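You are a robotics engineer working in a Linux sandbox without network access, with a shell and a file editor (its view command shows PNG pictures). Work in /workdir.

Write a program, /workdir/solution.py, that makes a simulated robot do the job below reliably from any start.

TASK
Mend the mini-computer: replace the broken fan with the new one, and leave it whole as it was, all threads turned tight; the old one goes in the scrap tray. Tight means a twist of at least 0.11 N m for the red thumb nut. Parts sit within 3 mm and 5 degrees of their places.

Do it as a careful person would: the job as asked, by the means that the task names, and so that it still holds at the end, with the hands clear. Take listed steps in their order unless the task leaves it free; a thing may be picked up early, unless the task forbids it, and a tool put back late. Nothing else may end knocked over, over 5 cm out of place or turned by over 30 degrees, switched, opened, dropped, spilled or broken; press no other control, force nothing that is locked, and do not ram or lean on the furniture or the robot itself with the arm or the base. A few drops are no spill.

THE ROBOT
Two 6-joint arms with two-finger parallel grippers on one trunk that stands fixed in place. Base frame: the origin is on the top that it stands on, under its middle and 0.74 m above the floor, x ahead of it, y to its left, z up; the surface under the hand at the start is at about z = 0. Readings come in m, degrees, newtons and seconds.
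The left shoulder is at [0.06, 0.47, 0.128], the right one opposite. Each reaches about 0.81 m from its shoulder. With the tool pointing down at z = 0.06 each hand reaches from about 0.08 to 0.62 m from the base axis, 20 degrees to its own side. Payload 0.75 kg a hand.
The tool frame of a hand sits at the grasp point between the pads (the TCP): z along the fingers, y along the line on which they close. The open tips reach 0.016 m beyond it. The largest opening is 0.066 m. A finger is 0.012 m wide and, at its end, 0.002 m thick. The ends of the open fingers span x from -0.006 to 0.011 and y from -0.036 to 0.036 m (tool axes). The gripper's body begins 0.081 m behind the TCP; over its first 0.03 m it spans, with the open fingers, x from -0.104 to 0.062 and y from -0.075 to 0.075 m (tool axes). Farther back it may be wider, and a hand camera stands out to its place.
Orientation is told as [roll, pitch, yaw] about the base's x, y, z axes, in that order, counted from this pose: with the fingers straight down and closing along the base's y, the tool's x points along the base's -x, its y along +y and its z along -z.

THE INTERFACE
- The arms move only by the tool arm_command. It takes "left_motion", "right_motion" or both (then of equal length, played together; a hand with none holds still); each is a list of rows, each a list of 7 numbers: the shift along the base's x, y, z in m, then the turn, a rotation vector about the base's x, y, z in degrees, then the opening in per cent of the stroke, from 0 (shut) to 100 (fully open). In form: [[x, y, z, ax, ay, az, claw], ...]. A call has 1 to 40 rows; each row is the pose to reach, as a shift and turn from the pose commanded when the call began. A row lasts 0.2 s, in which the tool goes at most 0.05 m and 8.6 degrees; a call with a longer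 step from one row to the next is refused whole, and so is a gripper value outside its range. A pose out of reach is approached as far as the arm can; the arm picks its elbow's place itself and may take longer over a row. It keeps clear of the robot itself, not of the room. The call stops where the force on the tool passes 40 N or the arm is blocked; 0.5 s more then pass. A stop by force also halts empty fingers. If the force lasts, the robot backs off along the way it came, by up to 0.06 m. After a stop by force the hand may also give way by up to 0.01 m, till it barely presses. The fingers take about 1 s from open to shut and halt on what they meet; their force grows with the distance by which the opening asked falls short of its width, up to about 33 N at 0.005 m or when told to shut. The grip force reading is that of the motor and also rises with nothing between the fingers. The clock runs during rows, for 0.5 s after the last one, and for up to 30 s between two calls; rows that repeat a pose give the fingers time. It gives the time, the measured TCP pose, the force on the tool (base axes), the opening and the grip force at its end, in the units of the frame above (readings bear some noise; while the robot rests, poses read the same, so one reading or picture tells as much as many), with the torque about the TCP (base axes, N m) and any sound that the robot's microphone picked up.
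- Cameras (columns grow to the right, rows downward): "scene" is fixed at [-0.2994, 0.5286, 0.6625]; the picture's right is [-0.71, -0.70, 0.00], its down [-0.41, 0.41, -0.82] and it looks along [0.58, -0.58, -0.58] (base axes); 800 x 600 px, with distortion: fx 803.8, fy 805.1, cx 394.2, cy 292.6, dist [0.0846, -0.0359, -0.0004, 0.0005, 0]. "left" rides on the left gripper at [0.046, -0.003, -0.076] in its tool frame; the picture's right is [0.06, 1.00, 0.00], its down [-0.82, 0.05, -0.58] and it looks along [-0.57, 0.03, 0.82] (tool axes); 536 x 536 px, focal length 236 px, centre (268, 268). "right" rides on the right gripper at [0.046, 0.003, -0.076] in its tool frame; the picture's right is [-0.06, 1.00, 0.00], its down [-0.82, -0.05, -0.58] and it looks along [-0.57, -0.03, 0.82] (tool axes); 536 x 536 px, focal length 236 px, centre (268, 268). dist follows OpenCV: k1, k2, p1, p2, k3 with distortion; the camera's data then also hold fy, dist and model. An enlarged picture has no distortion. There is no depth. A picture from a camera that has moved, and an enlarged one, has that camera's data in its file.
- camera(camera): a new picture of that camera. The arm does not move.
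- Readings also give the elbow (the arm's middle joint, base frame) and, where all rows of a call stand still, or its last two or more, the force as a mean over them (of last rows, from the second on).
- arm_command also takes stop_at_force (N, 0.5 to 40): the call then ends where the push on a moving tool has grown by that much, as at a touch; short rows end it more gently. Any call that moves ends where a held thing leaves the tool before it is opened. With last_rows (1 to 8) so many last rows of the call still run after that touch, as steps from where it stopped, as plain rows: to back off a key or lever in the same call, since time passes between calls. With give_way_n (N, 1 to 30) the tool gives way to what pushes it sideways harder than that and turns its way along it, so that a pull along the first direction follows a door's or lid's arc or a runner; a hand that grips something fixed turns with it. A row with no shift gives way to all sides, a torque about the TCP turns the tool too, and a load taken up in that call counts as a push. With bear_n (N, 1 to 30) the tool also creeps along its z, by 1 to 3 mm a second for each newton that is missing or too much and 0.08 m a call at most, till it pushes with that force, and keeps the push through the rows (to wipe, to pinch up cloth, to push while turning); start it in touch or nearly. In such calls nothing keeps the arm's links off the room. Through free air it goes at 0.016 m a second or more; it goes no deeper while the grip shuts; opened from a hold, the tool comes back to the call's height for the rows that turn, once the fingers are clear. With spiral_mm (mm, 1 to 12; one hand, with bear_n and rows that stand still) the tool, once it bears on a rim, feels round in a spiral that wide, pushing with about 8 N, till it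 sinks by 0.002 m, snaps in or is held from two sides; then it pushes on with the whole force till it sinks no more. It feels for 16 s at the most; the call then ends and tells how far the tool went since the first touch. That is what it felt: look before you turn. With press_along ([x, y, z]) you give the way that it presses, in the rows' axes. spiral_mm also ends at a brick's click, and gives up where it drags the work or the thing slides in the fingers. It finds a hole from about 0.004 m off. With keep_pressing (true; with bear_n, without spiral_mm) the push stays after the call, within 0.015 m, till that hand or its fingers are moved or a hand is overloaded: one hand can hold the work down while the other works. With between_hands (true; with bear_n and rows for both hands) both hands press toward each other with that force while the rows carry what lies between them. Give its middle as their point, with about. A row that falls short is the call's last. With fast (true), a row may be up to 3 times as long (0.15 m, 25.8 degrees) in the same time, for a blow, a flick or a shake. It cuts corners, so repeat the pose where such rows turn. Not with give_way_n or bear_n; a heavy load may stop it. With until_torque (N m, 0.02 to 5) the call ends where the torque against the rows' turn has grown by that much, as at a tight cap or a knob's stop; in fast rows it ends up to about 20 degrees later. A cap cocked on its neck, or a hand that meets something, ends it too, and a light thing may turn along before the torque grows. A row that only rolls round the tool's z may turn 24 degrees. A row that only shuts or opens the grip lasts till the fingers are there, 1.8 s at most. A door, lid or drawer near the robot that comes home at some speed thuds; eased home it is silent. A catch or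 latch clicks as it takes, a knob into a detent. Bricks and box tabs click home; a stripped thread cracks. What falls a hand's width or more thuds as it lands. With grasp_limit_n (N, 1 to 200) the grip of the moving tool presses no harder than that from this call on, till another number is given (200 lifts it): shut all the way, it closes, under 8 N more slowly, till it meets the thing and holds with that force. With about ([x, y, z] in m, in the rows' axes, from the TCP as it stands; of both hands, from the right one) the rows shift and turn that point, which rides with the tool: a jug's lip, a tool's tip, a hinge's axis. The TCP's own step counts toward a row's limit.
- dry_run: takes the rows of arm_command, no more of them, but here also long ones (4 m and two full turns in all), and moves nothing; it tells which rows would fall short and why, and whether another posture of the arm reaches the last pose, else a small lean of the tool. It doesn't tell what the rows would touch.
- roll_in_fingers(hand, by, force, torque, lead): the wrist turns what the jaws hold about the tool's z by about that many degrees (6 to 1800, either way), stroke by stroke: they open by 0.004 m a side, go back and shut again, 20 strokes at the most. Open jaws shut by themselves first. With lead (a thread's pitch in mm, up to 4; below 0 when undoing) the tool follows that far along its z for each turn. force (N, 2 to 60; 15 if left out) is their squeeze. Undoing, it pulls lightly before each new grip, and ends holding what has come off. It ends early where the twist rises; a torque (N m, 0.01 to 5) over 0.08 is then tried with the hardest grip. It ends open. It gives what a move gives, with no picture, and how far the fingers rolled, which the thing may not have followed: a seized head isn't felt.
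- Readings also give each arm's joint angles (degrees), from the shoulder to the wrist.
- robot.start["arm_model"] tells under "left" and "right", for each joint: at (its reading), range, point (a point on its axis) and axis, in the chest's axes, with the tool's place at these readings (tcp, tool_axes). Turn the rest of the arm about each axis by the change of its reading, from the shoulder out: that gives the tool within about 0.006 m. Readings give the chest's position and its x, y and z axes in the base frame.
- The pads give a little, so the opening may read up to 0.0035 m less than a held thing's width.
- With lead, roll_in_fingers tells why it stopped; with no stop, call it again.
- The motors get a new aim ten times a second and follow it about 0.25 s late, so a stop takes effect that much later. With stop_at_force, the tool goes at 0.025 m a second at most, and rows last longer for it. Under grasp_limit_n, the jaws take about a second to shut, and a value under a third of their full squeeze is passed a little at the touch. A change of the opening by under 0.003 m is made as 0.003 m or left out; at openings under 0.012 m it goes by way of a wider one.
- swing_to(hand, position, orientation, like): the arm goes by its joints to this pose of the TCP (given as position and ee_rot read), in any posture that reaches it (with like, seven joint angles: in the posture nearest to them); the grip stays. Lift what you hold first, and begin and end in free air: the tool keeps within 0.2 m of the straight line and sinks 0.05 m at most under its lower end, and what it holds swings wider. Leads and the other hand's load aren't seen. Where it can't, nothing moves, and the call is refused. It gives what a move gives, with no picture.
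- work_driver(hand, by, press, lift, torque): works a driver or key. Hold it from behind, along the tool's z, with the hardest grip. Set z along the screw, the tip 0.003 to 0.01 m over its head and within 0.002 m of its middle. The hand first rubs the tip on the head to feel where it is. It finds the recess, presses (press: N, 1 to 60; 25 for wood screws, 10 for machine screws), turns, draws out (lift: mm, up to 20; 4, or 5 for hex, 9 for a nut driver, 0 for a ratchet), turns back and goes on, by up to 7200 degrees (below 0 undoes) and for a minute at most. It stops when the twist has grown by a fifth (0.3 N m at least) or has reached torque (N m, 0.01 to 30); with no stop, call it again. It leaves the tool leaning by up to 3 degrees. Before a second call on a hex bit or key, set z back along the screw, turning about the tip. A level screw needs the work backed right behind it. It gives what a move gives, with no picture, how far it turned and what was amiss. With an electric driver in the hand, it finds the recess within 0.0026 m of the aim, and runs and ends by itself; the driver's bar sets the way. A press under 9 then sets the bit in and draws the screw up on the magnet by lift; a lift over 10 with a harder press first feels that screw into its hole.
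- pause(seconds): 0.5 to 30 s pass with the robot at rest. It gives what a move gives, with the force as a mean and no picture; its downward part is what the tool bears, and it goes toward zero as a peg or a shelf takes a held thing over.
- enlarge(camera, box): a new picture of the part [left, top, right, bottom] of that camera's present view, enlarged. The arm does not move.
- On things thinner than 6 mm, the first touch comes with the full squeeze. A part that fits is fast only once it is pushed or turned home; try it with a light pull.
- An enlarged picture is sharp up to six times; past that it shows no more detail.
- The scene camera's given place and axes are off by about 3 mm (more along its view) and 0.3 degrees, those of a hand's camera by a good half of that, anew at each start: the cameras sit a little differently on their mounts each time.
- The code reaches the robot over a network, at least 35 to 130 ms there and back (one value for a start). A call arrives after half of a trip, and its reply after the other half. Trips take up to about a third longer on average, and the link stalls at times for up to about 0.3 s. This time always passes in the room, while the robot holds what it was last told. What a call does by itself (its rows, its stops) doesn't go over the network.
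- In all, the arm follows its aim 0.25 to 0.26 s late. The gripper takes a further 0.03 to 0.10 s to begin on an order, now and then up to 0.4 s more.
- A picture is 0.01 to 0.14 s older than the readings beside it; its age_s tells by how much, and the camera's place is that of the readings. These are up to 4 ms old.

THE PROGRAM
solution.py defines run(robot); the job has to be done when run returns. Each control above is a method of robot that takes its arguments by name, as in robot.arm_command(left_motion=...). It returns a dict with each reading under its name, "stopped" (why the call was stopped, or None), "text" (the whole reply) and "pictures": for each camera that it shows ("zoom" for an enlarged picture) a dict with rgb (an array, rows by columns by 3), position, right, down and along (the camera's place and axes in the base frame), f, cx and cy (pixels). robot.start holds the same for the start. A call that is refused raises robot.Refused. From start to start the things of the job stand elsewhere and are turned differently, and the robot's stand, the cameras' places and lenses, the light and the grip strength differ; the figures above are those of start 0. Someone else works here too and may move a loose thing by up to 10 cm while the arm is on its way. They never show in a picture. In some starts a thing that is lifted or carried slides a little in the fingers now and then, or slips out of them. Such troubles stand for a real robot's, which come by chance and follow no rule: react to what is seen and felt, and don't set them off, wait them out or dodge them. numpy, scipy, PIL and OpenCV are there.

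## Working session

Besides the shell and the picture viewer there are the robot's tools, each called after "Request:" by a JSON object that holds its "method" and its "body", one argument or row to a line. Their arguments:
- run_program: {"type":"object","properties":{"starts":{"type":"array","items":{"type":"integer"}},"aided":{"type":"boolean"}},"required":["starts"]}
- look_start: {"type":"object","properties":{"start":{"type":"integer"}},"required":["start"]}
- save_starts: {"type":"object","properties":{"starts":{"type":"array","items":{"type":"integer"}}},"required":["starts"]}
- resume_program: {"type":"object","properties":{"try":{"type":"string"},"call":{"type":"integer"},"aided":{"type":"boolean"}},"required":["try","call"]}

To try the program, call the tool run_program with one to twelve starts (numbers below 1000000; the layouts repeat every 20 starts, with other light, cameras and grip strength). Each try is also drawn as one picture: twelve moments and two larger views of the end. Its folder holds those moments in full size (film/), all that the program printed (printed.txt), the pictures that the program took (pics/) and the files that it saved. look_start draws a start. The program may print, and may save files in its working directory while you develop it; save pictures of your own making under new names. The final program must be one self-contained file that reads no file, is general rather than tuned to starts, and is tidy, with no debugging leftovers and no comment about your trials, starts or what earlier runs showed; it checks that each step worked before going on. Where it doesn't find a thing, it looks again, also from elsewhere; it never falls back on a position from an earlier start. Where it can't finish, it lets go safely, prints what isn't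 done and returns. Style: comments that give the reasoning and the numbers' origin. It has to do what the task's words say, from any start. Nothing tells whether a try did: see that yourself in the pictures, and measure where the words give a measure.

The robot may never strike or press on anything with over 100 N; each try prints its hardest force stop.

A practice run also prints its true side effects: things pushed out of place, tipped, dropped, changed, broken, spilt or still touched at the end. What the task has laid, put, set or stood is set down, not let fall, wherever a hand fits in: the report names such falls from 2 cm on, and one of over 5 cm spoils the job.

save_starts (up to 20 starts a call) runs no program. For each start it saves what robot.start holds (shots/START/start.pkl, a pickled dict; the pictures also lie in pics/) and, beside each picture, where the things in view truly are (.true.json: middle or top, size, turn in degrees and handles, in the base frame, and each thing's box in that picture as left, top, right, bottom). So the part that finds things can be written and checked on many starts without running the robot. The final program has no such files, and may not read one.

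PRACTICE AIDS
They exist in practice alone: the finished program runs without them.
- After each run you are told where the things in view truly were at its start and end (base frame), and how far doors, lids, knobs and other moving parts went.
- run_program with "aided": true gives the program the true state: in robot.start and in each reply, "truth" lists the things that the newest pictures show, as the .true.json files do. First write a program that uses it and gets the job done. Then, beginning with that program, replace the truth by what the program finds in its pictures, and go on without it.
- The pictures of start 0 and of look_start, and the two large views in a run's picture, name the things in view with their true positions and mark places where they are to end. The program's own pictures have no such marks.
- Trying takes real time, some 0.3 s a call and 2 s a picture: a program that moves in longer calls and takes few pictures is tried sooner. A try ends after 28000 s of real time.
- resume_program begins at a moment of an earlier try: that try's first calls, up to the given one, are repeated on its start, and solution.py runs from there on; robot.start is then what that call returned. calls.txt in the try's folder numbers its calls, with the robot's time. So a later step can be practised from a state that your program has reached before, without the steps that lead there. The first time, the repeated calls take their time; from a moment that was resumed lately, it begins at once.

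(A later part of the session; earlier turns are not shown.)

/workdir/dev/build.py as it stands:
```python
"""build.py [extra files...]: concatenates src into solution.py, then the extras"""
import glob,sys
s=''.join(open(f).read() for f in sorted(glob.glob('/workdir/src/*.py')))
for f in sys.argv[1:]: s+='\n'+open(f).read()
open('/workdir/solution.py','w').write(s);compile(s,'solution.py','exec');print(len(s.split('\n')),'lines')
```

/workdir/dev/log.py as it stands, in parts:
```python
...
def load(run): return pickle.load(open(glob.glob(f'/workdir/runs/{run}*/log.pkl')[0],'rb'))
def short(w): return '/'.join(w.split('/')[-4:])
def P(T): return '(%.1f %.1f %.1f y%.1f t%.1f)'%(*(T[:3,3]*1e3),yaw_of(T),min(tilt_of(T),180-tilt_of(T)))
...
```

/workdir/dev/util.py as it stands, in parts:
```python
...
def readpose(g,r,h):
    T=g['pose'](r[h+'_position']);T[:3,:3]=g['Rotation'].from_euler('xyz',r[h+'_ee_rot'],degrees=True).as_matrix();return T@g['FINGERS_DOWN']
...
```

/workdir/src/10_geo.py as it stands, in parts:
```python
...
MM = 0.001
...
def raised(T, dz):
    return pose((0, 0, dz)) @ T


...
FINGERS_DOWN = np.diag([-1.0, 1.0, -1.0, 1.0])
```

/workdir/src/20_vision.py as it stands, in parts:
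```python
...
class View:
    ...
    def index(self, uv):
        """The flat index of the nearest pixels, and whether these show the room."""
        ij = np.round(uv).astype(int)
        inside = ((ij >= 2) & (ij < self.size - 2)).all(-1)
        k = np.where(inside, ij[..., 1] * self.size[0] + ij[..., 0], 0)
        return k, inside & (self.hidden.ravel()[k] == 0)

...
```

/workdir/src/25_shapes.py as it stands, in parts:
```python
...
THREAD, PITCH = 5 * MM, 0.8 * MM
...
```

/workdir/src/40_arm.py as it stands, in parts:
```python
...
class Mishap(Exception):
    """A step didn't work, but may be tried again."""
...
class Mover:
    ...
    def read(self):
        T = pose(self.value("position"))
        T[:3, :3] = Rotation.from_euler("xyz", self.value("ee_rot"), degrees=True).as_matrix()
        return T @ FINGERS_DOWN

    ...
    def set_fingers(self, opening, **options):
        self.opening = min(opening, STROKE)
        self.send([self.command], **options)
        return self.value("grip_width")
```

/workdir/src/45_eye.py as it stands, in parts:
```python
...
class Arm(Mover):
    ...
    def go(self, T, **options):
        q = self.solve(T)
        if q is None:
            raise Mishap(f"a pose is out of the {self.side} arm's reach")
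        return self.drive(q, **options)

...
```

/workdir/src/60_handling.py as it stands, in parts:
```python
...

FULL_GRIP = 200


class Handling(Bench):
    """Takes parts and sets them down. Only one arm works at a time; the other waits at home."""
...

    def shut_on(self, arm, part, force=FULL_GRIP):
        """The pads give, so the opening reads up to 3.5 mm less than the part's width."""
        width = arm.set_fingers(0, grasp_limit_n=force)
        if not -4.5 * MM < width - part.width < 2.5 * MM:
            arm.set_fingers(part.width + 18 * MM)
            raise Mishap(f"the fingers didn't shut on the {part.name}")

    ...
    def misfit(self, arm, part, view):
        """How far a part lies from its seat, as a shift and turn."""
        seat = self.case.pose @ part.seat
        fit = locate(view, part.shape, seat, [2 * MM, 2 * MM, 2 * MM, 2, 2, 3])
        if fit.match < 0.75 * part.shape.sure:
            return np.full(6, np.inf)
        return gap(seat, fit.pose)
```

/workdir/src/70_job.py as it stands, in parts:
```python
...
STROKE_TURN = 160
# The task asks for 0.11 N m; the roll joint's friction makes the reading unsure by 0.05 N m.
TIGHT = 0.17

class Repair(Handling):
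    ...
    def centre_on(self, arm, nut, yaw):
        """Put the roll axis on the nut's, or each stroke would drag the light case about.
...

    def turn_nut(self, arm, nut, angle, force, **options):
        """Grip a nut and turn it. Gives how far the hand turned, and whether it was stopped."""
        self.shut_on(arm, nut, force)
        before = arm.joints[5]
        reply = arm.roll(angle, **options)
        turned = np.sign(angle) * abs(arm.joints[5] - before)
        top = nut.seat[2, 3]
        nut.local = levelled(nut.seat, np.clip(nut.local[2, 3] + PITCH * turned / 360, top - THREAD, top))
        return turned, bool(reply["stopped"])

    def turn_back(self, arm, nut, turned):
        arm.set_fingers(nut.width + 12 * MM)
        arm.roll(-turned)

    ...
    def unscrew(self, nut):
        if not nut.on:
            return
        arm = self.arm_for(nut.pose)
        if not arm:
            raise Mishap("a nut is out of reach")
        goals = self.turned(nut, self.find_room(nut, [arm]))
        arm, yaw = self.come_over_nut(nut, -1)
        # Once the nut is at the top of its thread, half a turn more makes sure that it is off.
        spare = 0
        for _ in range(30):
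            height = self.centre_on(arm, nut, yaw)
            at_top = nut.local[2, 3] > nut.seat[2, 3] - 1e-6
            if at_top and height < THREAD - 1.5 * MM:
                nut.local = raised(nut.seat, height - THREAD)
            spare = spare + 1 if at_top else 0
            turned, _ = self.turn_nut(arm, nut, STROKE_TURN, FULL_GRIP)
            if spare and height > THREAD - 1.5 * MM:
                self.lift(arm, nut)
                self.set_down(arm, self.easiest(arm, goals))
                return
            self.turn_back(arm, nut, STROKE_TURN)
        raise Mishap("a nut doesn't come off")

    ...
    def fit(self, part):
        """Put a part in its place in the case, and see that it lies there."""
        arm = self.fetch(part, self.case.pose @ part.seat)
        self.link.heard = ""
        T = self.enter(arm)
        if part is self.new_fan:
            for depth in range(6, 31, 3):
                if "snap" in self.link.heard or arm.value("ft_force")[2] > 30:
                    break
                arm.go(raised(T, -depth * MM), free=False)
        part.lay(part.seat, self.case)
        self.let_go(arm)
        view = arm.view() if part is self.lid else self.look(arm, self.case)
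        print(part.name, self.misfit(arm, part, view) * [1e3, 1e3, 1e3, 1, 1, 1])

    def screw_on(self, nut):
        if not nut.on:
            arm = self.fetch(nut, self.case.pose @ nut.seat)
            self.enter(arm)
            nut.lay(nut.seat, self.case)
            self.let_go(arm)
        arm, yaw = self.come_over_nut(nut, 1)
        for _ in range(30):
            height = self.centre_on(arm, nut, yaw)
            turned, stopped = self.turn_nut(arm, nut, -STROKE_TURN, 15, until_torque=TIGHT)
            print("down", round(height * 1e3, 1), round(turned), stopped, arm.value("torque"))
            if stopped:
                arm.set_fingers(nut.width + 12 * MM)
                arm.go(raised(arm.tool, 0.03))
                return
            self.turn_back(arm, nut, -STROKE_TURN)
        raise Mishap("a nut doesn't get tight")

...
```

```bash
cd /workdir && python3 - <<'E'
import re
p='src/70_job.py';s=open(p).read()
s=s.replace('''# The task asks for 0.11 N m; the roll joint's friction makes the reading unsure by 0.05 N m.
TIGHT = 0.17''','''# The task asks for 0.11 N m; the roll joint's friction makes the reading unsure by 0.04 N m.
TIGHT = 0.15''')
s=s.replace('''    def turn_nut(self, arm, nut, angle, force, **options):
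        """Grip a nut and turn it. Gives how far the hand turned, and whether it was stopped."""
        self.shut_on(arm, nut, force)''','''    def turn_nut(self, arm, nut, angle, **options):
        """Grip a nut and turn it. Gives how far the hand turned, and whether the twist stopped it."""
        self.shut_on(arm, nut)''')
s=s.replace('''        return turned, bool(reply["stopped"])''','''        return turned, "torque" in (reply["stopped"] or "")''')
s=s.replace("self.turn_nut(arm, nut, STROKE_TURN, FULL_GRIP)","self.turn_nut(arm, nut, STROKE_TURN)")
a=s.index("        for _ in range(30):\n            height = self.centre_on(arm, nut, yaw)\n            turned, stopped");b=s.index('        raise Mishap("a nut doesn\'t get tight")')
s=s[:a]+'''        stops = 0
        for _ in range(30):
            height = self.centre_on(arm, nut, yaw)
            # A stop comes 0.25 s late and the twist grows by 0.005 N m a degree, so the last turn is slow.
            low = min(height, nut.local[2, 3] - nut.seat[2, 3] + THREAD) < 0.8 * PITCH
            angle, pace = (STROKE_TURN / 2, 4) if low else (STROKE_TURN, 23)
            turned, tight = self.turn_nut(arm, nut, -angle, pace=pace, until_torque=TIGHT)
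            # It counts as tight when it is down on the lid and has stood the twist in two grips running.
            stops = stops + 1 if tight and height < 1.5 * MM else 0
            if stops == 2:
                arm.set_fingers(nut.width + 12 * MM)
                arm.go(raised(arm.tool, 0.03))
                return
            self.turn_back(arm, nut, turned)
'''+s[b:]
s=s.replace('''        print(part.name, self.misfit(arm, part, view) * [1e3, 1e3, 1e3, 1, 1, 1])
''','''        self.misfit(arm, part, view)
''')
open(p,'w').write(s)
p='src/60_handling.py';s=open(p).read()
s=s.replace('''    def shut_on(self, arm, part, force=FULL_GRIP):''','''    def shut_on(self, arm, part):''').replace("arm.set_fingers(0, grasp_limit_n=force)","arm.set_fingers(0)").replace("FULL_GRIP = 200\n\n\n","")
open(p,'w').write(s)
E
grep -n "FULL_GRIP\|grasp_limit" src/*; sed -n 1,8p src/60_handling.py; python3 dev/build.py dev/hook.py
```

```text
# ---------------------------------------------------------------- taking and placing parts

class Handling(Bench):
    """Takes parts and sets them down. Only one arm works at a time; the other waits at home."""

    def arm_for(self, *places):
1482 lines
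```

Request:
{"method": "run_program", "body": {
  "starts": [1,2,4,6,8,9,11,13,15,17,18,19],
  "aided": true
}}

```text
start 1: the program ran to its end; ended at 921 s after 829 calls; force stops 0; side effects: none; picture: runs/022_start1/film.png
truly, at the start (base frame, m): mini-computer middle [0.319, 0.28, 0.027], turned -56.0 degrees; air duct middle [0.319, 0.28, 0.041], turned -56.0 degrees; computer lid middle [0.319, 0.28, 0.051], turned -56.0 degrees; new fan middle [0.293, 0.008, 0.006], turned -80.0 degrees; red thumb nut middle [0.238, 0.296, 0.052], turned -56.0 degrees; red thumb nut middle [0.399, 0.265, 0.052], turned -56.0 degrees; broken fan middle [0.319, 0.28, 0.03], turned -56.0 degrees; scrap tray top [0.413, 0.046, 0.004], turned -47.0 degrees; hard drive middle [0.355, -0.134, 0.058], turned -90.0 degrees; hard drive middle [0.355, -0.178, 0.058], turned -90.0 degrees; scrap tray middle [0.413, 0.046, 0.013], turned -47.0 degrees; controller card middle [0.261, -0.2, 0.037], turned -90.0 degrees; hard drive middle [0.355, -0.222, 0.058], turned -90.0 degrees; server fan middle [0.455, -0.153, 0.048], turned -90.0 degrees; drive holder middle [0.368, -0.2, 0.012], turned -90.0 degrees; hard drive middle [0.355, -0.266, 0.058], turned -90.0 degrees
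truly, at the end (base frame, m): mini-computer middle [0.309, 0.289, 0.027], turned -61.0 degrees; air duct middle [0.309, 0.289, 0.041], turned -61.0 degrees; computer lid middle [0.309, 0.289, 0.051], turned -61.0 degrees; new fan middle [0.309, 0.289, 0.03], turned -151.0 degrees; red thumb nut middle [0.23, 0.312, 0.052], turned 95.0 degrees; red thumb nut middle [0.388, 0.266, 0.052], turned -120.0 degrees; broken fan middle [0.414, 0.045, 0.01], turned -48.0 degrees; scrap tray top [0.413, 0.046, 0.004], turned -48.0 degrees; server frame middle [0.38, -0.405, 0.068], turned -90.0 degrees; drive comb middle [0.25, -0.375, 0.008], turned -90.0 degrees; hard drive middle [0.355, -0.266, 0.058], turned -90.0 degrees; hard drive middle [0.355, -0.222, 0.058], turned -90.0 degrees; front panel middle [0.412, -0.615, 0.064], turned -90.0 degrees; controller card middle [0.261, -0.2, 0.037], turned -90.0 degrees; dust screen middle [0.455, -0.247, 0.056], turned -90.0 degrees; vented panel middle [0.449, -0.615, 0.064], turned -90.0 degrees
The fan is replaced.
real 1341 s, fits 102 s

start 2: the program ran to its end; ended at 627 s after 502 calls; force stops 0; side effects: mini fan is still touched; picture: runs/022_start2/film.png
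truly, at the start (base frame, m): mini-computer middle [0.345, 0.019, 0.027], turned -68.0 degrees; air duct middle [0.345, 0.019, 0.041], turned -68.0 degrees; computer lid middle [0.345, 0.019, 0.051], turned -68.0 degrees; new fan middle [0.312, -0.158, 0.006], turned -97.0 degrees; red thumb nut middle [0.27, 0.05, 0.052], turned -68.0 degrees; red thumb nut middle [0.421, -0.013, 0.052], turned -68.0 degrees; broken fan middle [0.345, 0.019, 0.03], turned -68.0 degrees; scrap tray top [0.156, -0.14, 0.004], turned 60.0 degrees; hard drive middle [0.305, -0.334, 0.058], turned -90.0 degrees; scrap tray middle [0.156, -0.14, 0.013], turned 60.0 degrees; repair leaflet middle [0.568, -0.062, 0.133], turned -94.0 degrees; server fan middle [0.405, -0.353, 0.048], turned -90.0 degrees; hard drive middle [0.305, -0.378, 0.058], turned -90.0 degrees; hard drive middle [0.305, -0.422, 0.058], turned -90.0 degrees; controller card middle [0.211, -0.4, 0.037], turned -90.0 degrees; drive holder middle [0.318, -0.4, 0.012], turned -90.0 degrees
truly, at the end (base frame, m): mini-computer middle [0.323, 0.002, 0.027], turned -87.0 degrees; air duct middle [0.159, 0.225, 0.009], turned -87.0 degrees; computer lid middle [0.316, 0.219, 0.009], turned -84.0 degrees; new fan middle [0.294, -0.425, 0.234], turned 180.0 degrees; red thumb nut middle [0.19, 0.13, 0.007], turned -148.0 degrees; red thumb nut middle [0.394, -0.12, 0.007], turned -110.0 degrees; broken fan middle [0.282, -0.011, 0.028], turned -87.0 degrees; scrap tray top [0.156, -0.139, 0.004], turned 60.0 degrees; hard drive middle [0.305, -0.422, 0.058], turned -90.0 degrees; hard drive middle [0.305, -0.466, 0.058], turned -90.0 degrees; hard drive middle [0.305, -0.378, 0.058], turned -90.0 degrees; hard drive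 middle [0.305, -0.334, 0.058], turned -90.0 degrees; dust screen middle [0.405, -0.447, 0.056], turned -90.0 degrees; controller card middle [0.211, -0.4, 0.037], turned -90.0 degrees; server fan middle [0.405, -0.353, 0.048], turned -90.0 degrees; drive holder middle [0.318, -0.4, 0.012], turned -90.0 degrees
While scrapping the broken fan: the broken fan slipped out of the fingers.
While pressing in the new fan: the new fan isn't where it was.
While pressing in the new fan: the new fan sits badly in the fingers.
Not done: pressing in the new fan, putting back the air duct, putting on the lid, screwing on the first nut, screwing on the second nut, putting the case back.
real 945 s, fits 99 s

start 4: the program ran to its end; ended at 605 s after 521 calls; force stops 0; side effects: mini lid is still touched; picture: runs/022_start4/film.png
truly, at the start (base frame, m): mini-computer middle [0.191, -0.054, 0.027], turned -111.0 degrees; air duct middle [0.191, -0.054, 0.041], turned -111.0 degrees; computer lid middle [0.191, -0.054, 0.051], turned -111.0 degrees; new fan middle [0.296, -0.205, 0.006], turned 66.0 degrees; red thumb nut middle [0.158, 0.021, 0.052], turned -111.0 degrees; red thumb nut middle [0.225, -0.129, 0.052], turned -111.0 degrees; broken fan middle [0.191, -0.054, 0.03], turned -111.0 degrees; scrap tray top [0.38, -0.023, 0.004], turned -35.0 degrees; hard drive middle [0.355, -0.334, 0.058], turned -90.0 degrees; hard drive middle [0.355, -0.378, 0.058], turned -90.0 degrees; server fan middle [0.455, -0.353, 0.048], turned -90.0 degrees; hard drive middle [0.355, -0.422, 0.058], turned -90.0 degrees; scrap tray middle [0.38, -0.023, 0.013], turned -35.0 degrees; controller card middle [0.261, -0.4, 0.037], turned -90.0 degrees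; drive holder middle [0.367, -0.4, 0.012], turned -90.0 degrees; hard drive middle [0.355, -0.466, 0.058], turned -90.0 degrees
truly, at the end (base frame, m): mini-computer middle [0.191, -0.056, 0.027], turned -112.0 degrees; air duct middle [0.191, -0.056, 0.041], turned -112.0 degrees; computer lid middle [0.295, 0.423, 0.237], turned -45.0 degrees; new fan middle [0.191, -0.056, 0.03], turned -22.0 degrees; red thumb nut middle [0.156, 0.136, 0.007], turned 122.0 degrees; red thumb nut middle [0.202, -0.215, 0.007], turned 141.0 degrees; broken fan middle [0.376, -0.021, 0.01], turned 55.0 degrees; scrap tray top [0.38, -0.023, 0.004], turned -35.0 degrees; hard drive middle [0.355, -0.422, 0.058], turned -90.0 degrees; hard drive middle [0.355, -0.466, 0.058], turned -90.0 degrees; hard drive middle [0.355, -0.378, 0.058], turned -90.0 degrees; controller card middle [0.261, -0.4, 0.037], turned -90.0 degrees; hard drive middle [0.355, -0.334, 0.058], turned -90.0 degrees; dust screen middle [0.455, -0.447, 0.056], turned -90.0 degrees; drive holder middle [0.367, -0.4, 0.012], turned -90.0 degrees; server fan middle [0.455, -0.353, 0.048], turned -90.0 degrees
While putting on the lid: a pose is out of the left arm's reach.
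While putting on the lid: a pose is out of the left arm's reach.
Not done: putting on the lid, screwing on the first nut, screwing on the second nut, putting the case back.
real 892 s, fits 93 s

start 6: the program ran to its end; ended at 982 s after 854 calls; force stops 0; side effects: none; picture: runs/022_start6/film.png
truly, at the start (base frame, m): mini-computer middle [0.33, 0.088, 0.027], turned -100.0 degrees; air duct middle [0.33, 0.088, 0.041], turned -100.0 degrees; computer lid middle [0.33, 0.088, 0.051], turned -100.0 degrees; new fan middle [0.222, -0.069, 0.006], turned 21.0 degrees; red thumb nut middle [0.283, 0.156, 0.052], turned -100.0 degrees; red thumb nut middle [0.376, 0.021, 0.052], turned -100.0 degrees; broken fan middle [0.33, 0.088, 0.03], turned -100.0 degrees; scrap tray top [0.377, -0.108, 0.004], turned -98.0 degrees; scrap tray middle [0.377, -0.108, 0.013], turned -98.0 degrees; hard drive middle [0.355, -0.234, 0.058], turned -90.0 degrees; hard drive middle [0.355, -0.278, 0.058], turned -90.0 degrees; server fan middle [0.455, -0.253, 0.048], turned -90.0 degrees; hard drive middle [0.355, -0.322, 0.058], turned -90.0 degrees; controller card middle [0.261, -0.3, 0.037], turned -90.0 degrees; drive holder middle [0.368, -0.3, 0.012], turned -90.0 degrees; dust screen middle [0.455, -0.347, 0.056], turned -90.0 degrees
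truly, at the end (base frame, m): mini-computer middle [0.328, 0.094, 0.027], turned -100.0 degrees; air duct middle [0.329, 0.093, 0.041], turned -100.0 degrees; computer lid middle [0.328, 0.095, 0.051], turned -100.0 degrees; new fan middle [0.328, 0.094, 0.03], turned 80.0 degrees; red thumb nut middle [0.281, 0.161, 0.052], turned 6.0 degrees; red thumb nut middle [0.376, 0.027, 0.052], turned -156.0 degrees; broken fan middle [0.376, -0.108, 0.01], turned -8.0 degrees; scrap tray top [0.377, -0.108, 0.004], turned -98.0 degrees; hard drive middle [0.355, -0.366, 0.058], turned -90.0 degrees; hard drive middle [0.355, -0.322, 0.058], turned -90.0 degrees; controller card middle [0.261, -0.3, 0.037], turned -90.0 degrees; hard drive middle [0.355, -0.278, 0.058], turned -90.0 degrees; drive comb middle [0.25, -0.475, 0.008], turned -90.0 degrees; server frame middle [0.38, -0.505, 0.068], turned -90.0 degrees; dust screen middle [0.455, -0.347, 0.056], turned -90.0 degrees; hard drive middle [0.355, -0.234, 0.058], turned -90.0 degrees
The fan is replaced.
real 1427 s, fits 117 s

start 8: the program ran to its end; ended at 1049 s after 867 calls; force stops 0; side effects: none; picture: runs/022_start8/film.png
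truly, at the start (base frame, m): mini-computer middle [0.206, 0.099, 0.027], turned -94.0 degrees; air duct middle [0.206, 0.099, 0.041], turned -94.0 degrees; computer lid middle [0.206, 0.099, 0.051], turned -94.0 degrees; new fan middle [0.167, -0.115, 0.006], turned 160.0 degrees; red thumb nut middle [0.152, 0.16, 0.052], turned -94.0 degrees; red thumb nut middle [0.26, 0.037, 0.052], turned -94.0 degrees; broken fan middle [0.206, 0.099, 0.03], turned -94.0 degrees; scrap tray top [0.29, -0.205, 0.004], turned -23.0 degrees; repair leaflet middle [0.568, -0.074, 0.133], turned -83.0 degrees; scrap tray middle [0.29, -0.205, 0.013], turned -23.0 degrees; hard drive middle [0.305, -0.384, 0.058], turned -90.0 degrees; server fan middle [0.405, -0.403, 0.048], turned -90.0 degrees; hard drive middle [0.305, -0.428, 0.058], turned -90.0 degrees; hard drive middle [0.305, -0.472, 0.058], turned -90.0 degrees; drive holder middle [0.317, -0.45, 0.012], turned -90.0 degrees
truly, at the end (base frame, m): mini-computer middle [0.201, 0.107, 0.027], turned -96.0 degrees; air duct middle [0.202, 0.106, 0.041], turned -96.0 degrees; computer lid middle [0.201, 0.107, 0.051], turned -96.0 degrees; new fan middle [0.201, 0.107, 0.03], turned -96.0 degrees; red thumb nut middle [0.15, 0.17, 0.052], turned -39.0 degrees; red thumb nut middle [0.253, 0.043, 0.052], turned 137.0 degrees; broken fan middle [0.24, -0.019, 0.006], turned -110.0 degrees; scrap tray top [0.29, -0.204, 0.004], turned -23.0 degrees; hard drive middle [0.305, -0.428, 0.058], turned -90.0 degrees; hard drive middle [0.305, -0.384, 0.058], turned -90.0 degrees; hard drive middle [0.305, -0.472, 0.058], turned -90.0 degrees; hard drive middle [0.305, -0.516, 0.058], turned -90.0 degrees; controller card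 middle [0.211, -0.45, 0.037], turned -90.0 degrees; server fan middle [0.405, -0.403, 0.048], turned -90.0 degrees; dust screen middle [0.405, -0.497, 0.056], turned -90.0 degrees; drive holder middle [0.317, -0.45, 0.012], turned -90.0 degrees
While scrapping the broken fan: the broken fan slipped out of the fingers.
While pressing in the new fan: the new fan isn't where it was.
The fan is replaced.
real 1493 s, fits 143 s

start 9: the program ran to its end; ended at 998 s after 882 calls; force stops 0; side effects: none; picture: runs/022_start9/film.png
truly, at the start (base frame, m): mini-computer middle [0.304, 0.112, 0.027], turned -128.0 degrees; air duct middle [0.304, 0.112, 0.041], turned -128.0 degrees; computer lid middle [0.304, 0.112, 0.051], turned -128.0 degrees; new fan middle [0.423, -0.15, 0.006], turned -113.0 degrees; red thumb nut middle [0.294, 0.194, 0.052], turned -128.0 degrees; red thumb nut middle [0.314, 0.031, 0.052], turned -128.0 degrees; broken fan middle [0.304, 0.112, 0.03], turned -128.0 degrees; scrap tray top [0.244, -0.204, 0.004], turned 94.0 degrees; scrap tray middle [0.244, -0.204, 0.013], turned 94.0 degrees; repair leaflet middle [0.633, -0.075, 0.133], turned -89.0 degrees; hard drive middle [0.355, -0.334, 0.058], turned -90.0 degrees; server fan middle [0.455, -0.353, 0.048], turned -90.0 degrees; hard drive middle [0.355, -0.378, 0.058], turned -90.0 degrees; controller card middle [0.261, -0.4, 0.037], turned -90.0 degrees; hard drive middle [0.355, -0.422, 0.058], turned -90.0 degrees; drive holder middle [0.367, -0.4, 0.012], turned -90.0 degrees
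truly, at the end (base frame, m): mini-computer middle [0.302, 0.113, 0.027], turned -128.0 degrees; air duct middle [0.302, 0.113, 0.041], turned -128.0 degrees; computer lid middle [0.302, 0.114, 0.051], turned -128.0 degrees; new fan middle [0.302, 0.113, 0.03], turned 142.0 degrees; red thumb nut middle [0.292, 0.195, 0.052], turned -109.0 degrees; red thumb nut middle [0.312, 0.032, 0.052], turned 120.0 degrees; broken fan middle [0.244, -0.202, 0.01], turned 4.0 degrees; scrap tray top [0.245, -0.204, 0.004], turned 94.0 degrees; hard drive middle [0.355, -0.422, 0.058], turned -90.0 degrees; hard drive middle [0.355, -0.466, 0.058], turned -90.0 degrees; hard drive middle [0.355, -0.378, 0.058], turned -90.0 degrees; controller card middle [0.261, -0.4, 0.037], turned -90.0 degrees; hard drive middle [0.355, -0.334, 0.058], turned -90.0 degrees; dust screen middle [0.455, -0.447, 0.056], turned -90.0 degrees; drive holder middle [0.367, -0.4, 0.012], turned -90.0 degrees; server fan middle [0.455, -0.353, 0.048], turned -90.0 degrees
The fan is replaced.
real 1430 s, fits 118 s

start 11: the program ran to its end; ended at 1165 s after 981 calls; force stops 0; side effects: none; picture: runs/022_start11/film.png
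truly, at the start (base frame, m): mini-computer middle [0.365, 0.049, 0.027], turned -120.0 degrees; air duct middle [0.365, 0.049, 0.041], turned -120.0 degrees; computer lid middle [0.365, 0.049, 0.051], turned -120.0 degrees; new fan middle [0.193, -0.065, 0.006], turned 76.0 degrees; red thumb nut middle [0.344, 0.128, 0.052], turned -120.0 degrees; red thumb nut middle [0.386, -0.031, 0.052], turned -120.0 degrees; broken fan middle [0.365, 0.049, 0.03], turned -120.0 degrees; scrap tray top [0.387, -0.151, 0.004], turned 155.0 degrees; scrap tray middle [0.387, -0.151, 0.013], turned 155.0 degrees; hard drive middle [0.355, -0.284, 0.058], turned -90.0 degrees; hard drive middle [0.355, -0.328, 0.058], turned -90.0 degrees; server fan middle [0.455, -0.303, 0.048], turned -90.0 degrees; repair leaflet middle [0.603, -0.002, 0.133], turned -85.0 degrees; hard drive middle [0.355, -0.372, 0.058], turned -90.0 degrees; controller card middle [0.261, -0.35, 0.037], turned -90.0 degrees; drive holder middle [0.367, -0.35, 0.012], turned -90.0 degrees
truly, at the end (base frame, m): mini-computer middle [0.366, 0.064, 0.027], turned -120.0 degrees; air duct middle [0.365, 0.064, 0.041], turned -120.0 degrees; computer lid middle [0.366, 0.063, 0.051], turned -120.0 degrees; new fan middle [0.366, 0.064, 0.03], turned 60.0 degrees; red thumb nut middle [0.344, 0.143, 0.052], turned -119.0 degrees; red thumb nut middle [0.387, -0.015, 0.052], turned 160.0 degrees; broken fan middle [0.388, -0.152, 0.01], turned 155.0 degrees; scrap tray top [0.387, -0.151, 0.004], turned 155.0 degrees; hard drive middle [0.355, -0.416, 0.058], turned -90.0 degrees; hard drive middle [0.355, -0.372, 0.058], turned -90.0 degrees; hard drive middle [0.355, -0.328, 0.058], turned -90.0 degrees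; controller card middle [0.261, -0.35, 0.037], turned -90.0 degrees; hard drive middle [0.355, -0.284, 0.058], turned -90.0 degrees; dust screen middle [0.455, -0.397, 0.056], turned -90.0 degrees; drive comb middle [0.25, -0.525, 0.008], turned -90.0 degrees; drive holder middle [0.367, -0.35, 0.012], turned -90.0 degrees
While pressing in the new fan: the new fan keeps out of the left hand's way.
While putting on the lid: the lid sits badly in the fingers.
The fan is replaced.
real 1750 s, fits 116 s

start 13: the program ran to its end; ended at 538 s after 419 calls; force stops 0; side effects: none; picture: runs/022_start13/film.png
truly, at the start (base frame, m): mini-computer middle [0.252, -0.011, 0.027], turned -73.0 degrees; air duct middle [0.252, -0.011, 0.041], turned -73.0 degrees; computer lid middle [0.252, -0.011, 0.051], turned -73.0 degrees; new fan middle [0.315, -0.155, 0.006], turned -10.0 degrees; red thumb nut middle [0.179, 0.028, 0.052], turned -73.0 degrees; red thumb nut middle [0.324, -0.05, 0.052], turned -73.0 degrees; broken fan middle [0.252, -0.011, 0.03], turned -73.0 degrees; scrap tray top [0.219, 0.189, 0.004], turned 166.0 degrees; hard drive middle [0.355, -0.284, 0.058], turned -90.0 degrees; hard drive middle [0.355, -0.328, 0.058], turned -90.0 degrees; server fan middle [0.455, -0.303, 0.048], turned -90.0 degrees; scrap tray middle [0.219, 0.189, 0.013], turned 166.0 degrees; hard drive middle [0.355, -0.372, 0.058], turned -90.0 degrees; controller card middle [0.261, -0.35, 0.037], turned -90.0 degrees; drive holder middle [0.367, -0.35, 0.012], turned -90.0 degrees; repair leaflet middle [0.612, 0.053, 0.133], turned -87.0 degrees
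truly, at the end (base frame, m): mini-computer middle [0.251, -0.011, 0.027], turned -74.0 degrees; air duct middle [0.082, 0.233, 0.009], turned -76.0 degrees; computer lid middle [0.393, 0.207, 0.009], turned -75.0 degrees; new fan middle [0.244, -0.054, 0.03], turned 11.0 degrees; red thumb nut middle [0.096, 0.142, 0.007], turned -119.0 degrees; red thumb nut middle [0.416, -0.146, 0.007], turned -123.0 degrees; broken fan middle [0.218, 0.188, 0.01], turned -14.0 degrees; scrap tray top [0.22, 0.189, 0.004], turned 166.0 degrees; hard drive middle [0.355, -0.416, 0.058], turned -90.0 degrees; hard drive middle [0.355, -0.372, 0.058], turned -90.0 degrees; hard drive middle [0.355, -0.328, 0.058], turned -90.0 degrees; controller card middle [0.261, -0.35, 0.037], turned -90.0 degrees; hard drive middle [0.355, -0.284, 0.058], turned -90.0 degrees; dust screen middle [0.455, -0.397, 0.056], turned -90.0 degrees; drive comb middle [0.25, -0.525, 0.008], turned -90.0 degrees; drive holder middle [0.367, -0.35, 0.012], turned -90.0 degrees
While pressing in the new fan: the new fan slipped out of the fingers.
While pressing in the new fan: the new fan isn't where it was.
Not done: pressing in the new fan, putting back the air duct, putting on the lid, screwing on the first nut, screwing on the second nut, putting the case back.
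real 828 s, fits 76 s

start 15: the program ran to its end; ended at 451 s after 376 calls; force stops 0; side effects: none; picture: runs/022_start15/film.png
truly, at the start (base frame, m): mini-computer middle [0.312, 0.121, 0.027], turned -177.0 degrees; air duct middle [0.312, 0.121, 0.041], turned -177.0 degrees; computer lid middle [0.312, 0.121, 0.051], turned -177.0 degrees; new fan middle [0.287, -0.036, 0.006], turned 123.0 degrees; red thumb nut middle [0.367, 0.182, 0.052], turned -177.0 degrees; red thumb nut middle [0.258, 0.06, 0.052], turned -177.0 degrees; broken fan middle [0.312, 0.121, 0.03], turned -177.0 degrees; scrap tray top [0.449, -0.056, 0.004], turned -19.0 degrees; hard drive middle [0.355, -0.184, 0.058], turned -90.0 degrees; hard drive middle [0.355, -0.228, 0.058], turned -90.0 degrees; scrap tray middle [0.449, -0.056, 0.013], turned -19.0 degrees; server fan middle [0.455, -0.203, 0.048], turned -90.0 degrees; hard drive middle [0.355, -0.272, 0.058], turned -90.0 degrees; controller card middle [0.261, -0.25, 0.037], turned -90.0 degrees; drive holder middle [0.367, -0.25, 0.012], turned -90.0 degrees; hard drive middle [0.355, -0.316, 0.058], turned -90.0 degrees
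truly, at the end (base frame, m): mini-computer middle [0.315, 0.117, 0.027], turned -176.0 degrees; air duct middle [0.142, 0.21, 0.009], turned -176.0 degrees; computer lid middle [0.287, 0.308, 0.009], turned -180.0 degrees; new fan middle [0.287, -0.036, 0.006], turned 123.0 degrees; red thumb nut middle [0.461, 0.2, 0.007], turned 81.0 degrees; red thumb nut middle [0.186, 0.122, 0.007], turned 143.0 degrees; broken fan middle [0.315, 0.117, 0.03], turned -176.0 degrees; scrap tray top [0.449, -0.056, 0.004], turned -19.0 degrees; hard drive middle [0.355, -0.316, 0.058], turned -90.0 degrees; server frame middle [0.38, -0.455, 0.068], turned -90.0 degrees; drive comb middle [0.25, -0.425, 0.008], turned -90.0 degrees; hard drive middle [0.355, -0.272, 0.058], turned -90.0 degrees; controller card middle [0.261, -0.25, 0.037], turned -90.0 degrees; hard drive middle [0.355, -0.228, 0.058], turned -90.0 degrees; dust screen middle [0.455, -0.297, 0.056], turned -90.0 degrees; drive holder middle [0.367, -0.25, 0.012], turned -90.0 degrees
While scrapping the broken fan: the broken fan or its place is out of reach.
While scrapping the broken fan: the broken fan or its place is out of reach.
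Not done: scrapping the broken fan, pressing in the new fan, putting back the air duct, putting on the lid, screwing on the first nut, screwing on the second nut, putting the case back.
real 658 s, fits 51 s

start 17: the program crashed; ended at 63 s after 38 calls; force stops 1, the hardest at 40 N; side effects: mini lid is still touched; picture: runs/022_start17/film.png
truly, at the start (base frame, m): mini-computer middle [0.355, 0.061, 0.027], turned -55.0 degrees; air duct middle [0.355, 0.061, 0.041], turned -55.0 degrees; computer lid middle [0.355, 0.061, 0.051], turned -55.0 degrees; new fan middle [0.135, -0.068, 0.006], turned -49.0 degrees; red thumb nut middle [0.274, 0.075, 0.052], turned -55.0 degrees; red thumb nut middle [0.436, 0.047, 0.052], turned -55.0 degrees; broken fan middle [0.355, 0.061, 0.03], turned -55.0 degrees; scrap tray top [0.377, -0.146, 0.004], turned 163.0 degrees; scrap tray middle [0.377, -0.146, 0.013], turned 163.0 degrees; repair leaflet middle [0.575, 0.09, 0.133], turned -93.0 degrees; hard drive middle [0.305, -0.284, 0.058], turned -90.0 degrees; server fan middle [0.405, -0.303, 0.048], turned -90.0 degrees; hard drive middle [0.305, -0.328, 0.058], turned -90.0 degrees; hard drive middle [0.305, -0.372, 0.058], turned -90.0 degrees; drive holder middle [0.317, -0.35, 0.012], turned -90.0 degrees; controller card middle [0.211, -0.35, 0.037], turned -90.0 degrees
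truly, at the end (base frame, m): mini-computer middle [0.323, 0.079, 0.079], turned 20.0 degrees; air duct middle [0.324, 0.078, 0.093], turned 20.0 degrees; computer lid middle [0.325, 0.077, 0.103], turned 20.0 degrees; new fan middle [0.135, -0.068, 0.006], turned -49.0 degrees; red thumb nut middle [0.291, 0.002, 0.1], turned 20.0 degrees; broken fan middle [0.324, 0.079, 0.082], turned 20.0 degrees; scrap tray top [0.377, -0.146, 0.004], turned 163.0 degrees; hard drive middle [0.305, -0.416, 0.058], turned -90.0 degrees; hard drive middle [0.305, -0.372, 0.058], turned -90.0 degrees; hard drive middle [0.305, -0.328, 0.058], turned -90.0 degrees; dust screen middle [0.405, -0.397, 0.056], turned -90.0 degrees; hard drive middle [0.305, -0.284, 0.058], turned -90.0 degrees; controller card middle [0.211, -0.35, 0.037], turned -90.0 degrees; repair leaflet middle [0.575, 0.09, 0.133], turned -93.0 degrees; scrap tray middle [0.377, -0.146, 0.013], turned 163.0 degrees; drive holder middle [0.317, -0.35, 0.012], turned -90.0 degrees
While bringing the case within reach: something lies where the case was to go.
While bringing the case within reach: the left arm was stopped (stopped in row 3 (left hand): the force on the tool passed its limit at 40 N (the readings are from after the stop); the commanded pose is now the measured one).
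real 130 s, fits 42 s
Traceback (most recent call last):
  File "solution.py", line 1479, in run
    try: _run(robot)
         ~~~~^^^^^^^
  File "solution.py", line 1435, in run
    repair.go_home(arm)
    ~~~~~~~~~~~~~~^^^^^
  File "solution.py", line 1022, in go_home
    self.travel(arm, arm.home)
    ~~~~~~~~~~~^^^^^^^^^^^^^^^
  File "solution.py", line 1014, in travel
    arm.go(raised(end, 0.19 - end[2, 3]))
    ~~~~~~^^^^^^^^^^^^^^^^^^^^^^^^^^^^^^^
  File "solution.py", line 676, in go
    return self.drive(q, **options)
           ~~~~~~~~~~^^^^^^^^^^^^^^
  File "solution.py", line 1466, in _w
    q0,lag=self.joints,self.lag.copy();r=_drive(self,q,*a,**k)
                                         ~~~~~~^^^^^^^^^^^^^^^
  File "solution.py", line 554, in drive
    reply = self.send(poses[1:], **options)
  File "solution.py", line 685, in send
    raise Mishap(f"the {self.side} arm was stopped ({reply['stopped']})")
<run_path>.Mishap: the left arm was stopped (stopped in row 4 (left hand): the arm was blocked; the commanded pose is now the measured one)

start 18: the program ran to its end; ended at 616 s after 545 calls; force stops 0; side effects: mini lid is still touched; picture: runs/022_start18/film.png
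truly, at the start (base frame, m): mini-computer middle [0.374, -0.028, 0.027], turned -27.0 degrees; air duct middle [0.374, -0.028, 0.041], turned -27.0 degrees; computer lid middle [0.374, -0.028, 0.051], turned -27.0 degrees; new fan middle [0.203, -0.094, 0.006], turned -29.0 degrees; red thumb nut middle [0.296, -0.052, 0.052], turned -27.0 degrees; red thumb nut middle [0.452, -0.003, 0.052], turned -27.0 degrees; broken fan middle [0.374, -0.028, 0.03], turned -27.0 degrees; scrap tray top [0.362, -0.229, 0.004], turned 95.0 degrees; hard drive middle [0.355, -0.334, 0.058], turned -90.0 degrees; hard drive middle [0.355, -0.378, 0.058], turned -90.0 degrees; scrap tray middle [0.362, -0.229, 0.013], turned 95.0 degrees; hard drive middle [0.355, -0.422, 0.058], turned -90.0 degrees; server fan middle [0.455, -0.353, 0.048], turned -90.0 degrees; controller card middle [0.261, -0.4, 0.037], turned -90.0 degrees; hard drive middle [0.355, -0.466, 0.058], turned -90.0 degrees; drive holder middle [0.368, -0.4, 0.012], turned -90.0 degrees
truly, at the end (base frame, m): mini-computer middle [0.327, 0.001, 0.027], turned 17.0 degrees; air duct middle [0.327, 0.0, 0.041], turned 17.0 degrees; computer lid middle [0.298, -0.422, 0.238], turned -45.0 degrees; new fan middle [0.327, 0.001, 0.03], turned -73.0 degrees; red thumb nut middle [0.283, -0.131, 0.007], turned -6.0 degrees; red thumb nut middle [0.416, 0.15, 0.007], turned -43.0 degrees; broken fan middle [0.363, -0.228, 0.01], turned 4.0 degrees; scrap tray top [0.362, -0.229, 0.004], turned 95.0 degrees; hard drive middle [0.355, -0.422, 0.058], turned -90.0 degrees; hard drive middle [0.355, -0.466, 0.058], turned -90.0 degrees; hard drive middle [0.355, -0.378, 0.058], turned -90.0 degrees; controller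 card middle [0.261, -0.4, 0.037], turned -90.0 degrees; hard drive middle [0.355, -0.334, 0.058], turned -90.0 degrees; dust screen middle [0.455, -0.447, 0.056], turned -90.0 degrees; drive holder middle [0.368, -0.4, 0.012], turned -90.0 degrees; server fan middle [0.455, -0.353, 0.048], turned -90.0 degrees
While putting on the lid: a pose is out of the right arm's reach.
While putting on the lid: there is no room for the lid.
Not done: putting on the lid, screwing on the first nut, screwing on the second nut, putting the case back.
real 975 s, fits 78 s

start 19: the program ran to its end; ended at 977 s after 876 calls; force stops 0; side effects: none; picture: runs/022_start19/film.png
truly, at the start (base frame, m): mini-computer middle [0.438, 0.241, 0.027], turned -101.0 degrees; air duct middle [0.438, 0.241, 0.041], turned -101.0 degrees; computer lid middle [0.438, 0.241, 0.051], turned -101.0 degrees; new fan middle [0.16, 0.009, 0.006], turned -52.0 degrees; red thumb nut middle [0.392, 0.309, 0.052], turned -101.0 degrees; red thumb nut middle [0.483, 0.173, 0.052], turned -101.0 degrees; broken fan middle [0.438, 0.241, 0.03], turned -101.0 degrees; scrap tray top [0.304, -0.064, 0.004], turned 77.0 degrees; server frame middle [0.38, -0.455, 0.068], turned -90.0 degrees; hard drive middle [0.355, -0.316, 0.058], turned -90.0 degrees; dust screen middle [0.455, -0.297, 0.056], turned -90.0 degrees; front panel middle [0.412, -0.665, 0.064], turned -90.0 degrees; vented panel middle [0.449, -0.665, 0.064], turned -90.0 degrees; drive comb middle [0.25, -0.425, 0.008], turned -90.0 degrees; hard drive middle [0.355, -0.272, 0.058], turned -90.0 degrees; server leaflet middle [0.644, -0.395, 0.133], turned -90.0 degrees
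truly, at the end (base frame, m): mini-computer middle [0.437, 0.242, 0.027], turned -100.0 degrees; air duct middle [0.438, 0.242, 0.041], turned -100.0 degrees; computer lid middle [0.438, 0.242, 0.051], turned -100.0 degrees; new fan middle [0.437, 0.242, 0.03], turned 170.0 degrees; red thumb nut middle [0.39, 0.309, 0.052], turned -126.0 degrees; red thumb nut middle [0.485, 0.175, 0.052], turned 102.0 degrees; broken fan middle [0.302, -0.062, 0.01], turned -14.0 degrees; scrap tray top [0.304, -0.064, 0.004], turned 77.0 degrees; hard drive middle [0.355, -0.316, 0.058], turned -90.0 degrees; server frame middle [0.38, -0.455, 0.068], turned -90.0 degrees; drive comb middle [0.25, -0.425, 0.008], turned -90.0 degrees; hard drive middle [0.355, -0.272, 0.058], turned -90.0 degrees; controller card middle [0.261, -0.25, 0.037], turned -90.0 degrees; hard drive middle [0.355, -0.228, 0.058], turned -90.0 degrees; dust screen middle [0.455, -0.297, 0.056], turned -90.0 degrees; drive holder middle [0.367, -0.25, 0.012], turned -90.0 degrees
The fan is replaced.
real 1478 s, fits 114 s
```

```bash
cd /workdir && for s in 2 8 13 4 18 17 11; do echo == $s; python3 dev/log.py 022_start$s -b | grep -B2 -A1 "MISHAP\|REFUSED" | grep -v "^--" | cut -c1-170; done
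```

```text
== 2
412 t494 scrap_old_fan/travel
413 STOP stopped in row 5 (right hand): the held thing left the tool; the commanded pose is now the measured one
   413 MISHAP scrap_old_fan/travel/__init__ ('the broken fan slipped out of the fingers',)
414 t497 recover/set_fingers
440 t532 scrap_old_fan/set_down
450 t541 fit/fetch
   454 MISHAP fit/fetch/take/approach/look/__init__ ("the new fan isn't where it was",)
455 t551 recover/_s
477 t596 fit/fetch
489 t610 fit/enter
   499 MISHAP fit/enter/aim/look/picture/inspect_load ('the new fan sits badly in the fingers',)
500 t623 go_home/travel
== 8
351 t425 scrap_old_fan/fetch
371 STOP stopped in row 8 (left hand): the held thing left the tool; the commanded pose is now the measured one
   371 MISHAP scrap_old_fan/fetch/set_down/travel/__init__ ('the broken fan slipped out of the fingers',)
372 t452 recover/set_fingers
400 t495 scrap_old_fan/set_down
411 t505 fit/fetch
   419 MISHAP fit/fetch/take/approach/look/__init__ ("the new fan isn't where it was",)
420 t518 recover/_s
== 13
402 t494 fit/enter
403 STOP stopped in row 6 (right hand): the held thing left the tool; the commanded pose is now the measured one
   403 MISHAP fit/enter/overlook/travel/__init__ ('the new fan slipped out of the fingers',)
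404 t497 recover/set_fingers
405 t498 recover/_s
412 t516 fit/fetch
   416 MISHAP fit/fetch/take/approach/look/__init__ ("the new fan isn't where it was",)
417 t530 go_home/travel
== 4
469 t552 fit/fetch
482 t565 fit/enter
   482 MISHAP fit/enter/aim/travel ("a pose is out of the left arm's reach",)
483 t567 recover/set_down
500 t580 fit/fetch
519 t601 fit/enter
   519 MISHAP fit/enter/aim/travel ("a pose is out of the left arm's reach",)
520 t603 go_home/travel
== 18
530 t598 fit/fetch
543 t611 fit/enter
   543 MISHAP fit/enter/aim/travel ("a pose is out of the right arm's reach",)
   543 MISHAP recover/spot ('there is no room for the lid',)
544 t612 go_home/travel
== 17
10 t0 bring_case_within_reach/_s
13 t31 bring_case_within_reach/move_case
   33 MISHAP bring_case_within_reach/move_case/set_down ('something lies where the case was to go',)
34 t59 recover/set_down
35 STOP stopped in row 3 (left hand): the force on the tool passed its limit at 40 N (the readings are from after the stop); the commanded pose is now the measured one
   35 MISHAP recover/set_down/travel ('the left arm was stopped (stopped in row 3 (left hand): the force on the tool passed its limit at 40 N (the readings are from after
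36 t61 go_home/travel
38 STOP stopped in row 4 (left hand): the arm was blocked; the commanded pose is now the measured one
   38 MISHAP go_home/travel ('the left arm was stopped (stopped in row 4 (left hand): the arm was blocked; the commanded pose is now the measured one)',)
== 11
437 t529 scrap_old_fan/set_down
447 t538 fit/fetch
   454 MISHAP fit/fetch/take/approach ("the new fan keeps out of the left hand's way",)
455 t561 recover/_s
556 t677 fit/fetch
569 t690 fit/enter
   576 MISHAP fit/enter/aim/look/picture/inspect_load ('the lid sits badly in the fingers',)
577 t702 recover/set_down
```

```bash
cd /workdir && cat > w/slips.py <<'E'
import sys;sys.path.insert(0,'/workdir/dev')
from log import *
NAMES=('mini-computer','air duct','computer lid','new fan','broken fan','red thumb nut')
def tr(e,names=NAMES): return [(t['name'][-7:],np.round(np.array(t['centre'])*1e3).astype(int).tolist(),t['yaw'],t['tilt']) for t in e['truth'] or [] if t['name'] in names and 'centre' in t]
for run in sys.argv[1:]:
    L=load(run);C=[e for e in L if e['kind']=='call']
    for i,e in enumerate(C):
        if 'left the tool' in (e['r'].get('stopped') or ''):
            h='left' if 'left_motion' in e['args'] else 'right';ld=C[i-1]['arms'][h]['load']
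            nm={'lid':'computer lid','thumb nut':'red thumb nut'}.get(ld,ld)
            print(run,e['n'],ld,e['r']['stopped'][:18],len(e['args'][h+'_motion']),'rows')
            for k in range(i-4,i+2):
                c=C[k];r=c['r']
                if h+'_position' in r: print('  ',c['n'],'t%.1f'%r['time_s'],short(c['where'])[-24:],P(readpose(G,r,h)@FINGERS_DOWN),'w%.1f'%(r[h+'_grip_width']*1e3),r.get('heard') or '',tr(c,(nm,)))
            print('   later',tr(C[min(i+9,len(C)-1)],(nm,'mini-computer')))
E
python3 w/slips.py 020_start0 022_start2 022_start8 022_start13
```

```text
020_start0 317 lid stopped in row 5 ( 7 rows
   313 t388.9 put_aside/take/lift (183.6 68.5 68.2 y-108.1 t0.1) w53.5  [('ter lid', [185, 73, 54], -61.0, 0)]
   314 t389.9 put_aside/take/lift (183.3 69.9 79.3 y-108.2 t0.2) w53.5  [('ter lid', [185, 74, 66], -61.0, 1)]
   316 t391.0 ut_aside/set_down/travel (183.1 70.2 87.9 y-108.1 t0.2) w53.5  [('ter lid', [185, 74, 74], -61.0, 1)]
   317 t393.2 ut_aside/set_down/travel (272.6 182.4 95.8 y-107.8 t0.8) w0.0  [('ter lid', [230, 115, 52], -62.0, 8)]
   318 t394.2 recover/set_fingers (272.8 182.5 95.9 y-107.7 t0.9) w13.9  [('ter lid', [230, 115, 52], -62.0, 8)]
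   later [('omputer', [186, 73, 27], -61.0, 0), ('ter lid', [230, 115, 52], -62.0, 8)]
022_start2 413 broken fan stopped in row 5 ( 9 rows
   409 t491.7 _old_fan/fetch/take/lift (326.0 -4.0 57.8 y2.5 t2.3) w48.8 pop [('ken fan', [323, 2, 40], -87.0, 0)]
   410 t492.5 _old_fan/fetch/take/lift (326.1 -3.9 69.5 y2.2 t2.3) w48.8  [('ken fan', [323, 2, 52], -87.0, 0)]
   412 t494.3 scrap_old_fan/travel (326.1 -3.9 90.9 y2.1 t2.2) w48.8  [('ken fan', [324, 2, 73], -88.0, 1)]
   413 t496.3 scrap_old_fan/travel (240.7 -48.7 104.8 y29.1 t0.9) w0.0  [('ken fan', [282, -11, 28], -87.0, 27)]
   414 t497.3 recover/set_fingers (239.9 -48.5 104.8 y29.1 t1.1) w13.9  [('ken fan', [282, -11, 28], -87.0, 27)]
   later [('omputer', [323, 2, 27], -87.0, 0), ('ken fan', [282, -11, 28], -87.0, 27)]
022_start8 371 broken fan stopped in row 8 ( 8 rows
   367 t445.6 _old_fan/fetch/take/lift (200.6 103.2 49.7 y-96.6 t1.1) w48.8 pop [('ken fan', [202, 105, 36], -96.0, 0)]
   368 t446.6 _old_fan/fetch/take/lift (201.0 104.2 61.5 y-96.7 t0.9) w48.8  [('ken fan', [203, 106, 47], -96.0, 1)]
   370 t448.7 an/fetch/set_down/travel (200.6 103.5 87.7 y-96.7 t0.9) w48.8  [('ken fan', [203, 106, 74], -96.0, 1)]
   371 t451.3 an/fetch/set_down/travel (236.4 -39.9 86.3 y-96.5 t1.5) w0.0  [('ken fan', [240, -19, 6], -110.0, 0)]
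   372 t452.3 recover/set_fingers (236.9 -40.1 86.2 y-96.5 t1.3) w13.9  [('ken fan', [240, -19, 6], -110.0, 0)]
   later [('omputer', [202, 105, 27], -96.0, 0), ('ken fan', [240, -19, 6], -110.0, 0)]
022_start13 403 new fan stopped in row 6 ( 6 rows
   399 t490.7 fit/fetch/take/lift (312.3 -151.2 33.1 y169.5 t0.4) w48.7  [('new fan', [316, -153, 16], -11.0, 0)]
   400 t491.7 fit/fetch/take/lift (311.3 -150.6 44.8 y169.5 t0.4) w48.7  [('new fan', [315, -152, 27], -11.0, 0)]
   402 t493.6 it/enter/overlook/travel (311.8 -151.0 91.6 y169.4 t0.5) w48.7  [('new fan', [316, -152, 74], -11.0, 1)]
   403 t496.2 it/enter/overlook/travel (234.4 -14.9 152.0 y-163.1 t0.9) w0.0  [('new fan', [244, -54, 30], 11.0, 24)]
   404 t497.2 recover/set_fingers (234.4 -14.9 152.0 y-163.1 t0.9) w14.1  [('new fan', [244, -54, 30], 11.0, 24)]
   later [('omputer', [251, -11, 27], -74.0, 0), ('new fan', [244, -54, 30], 11.0, 24)]
```

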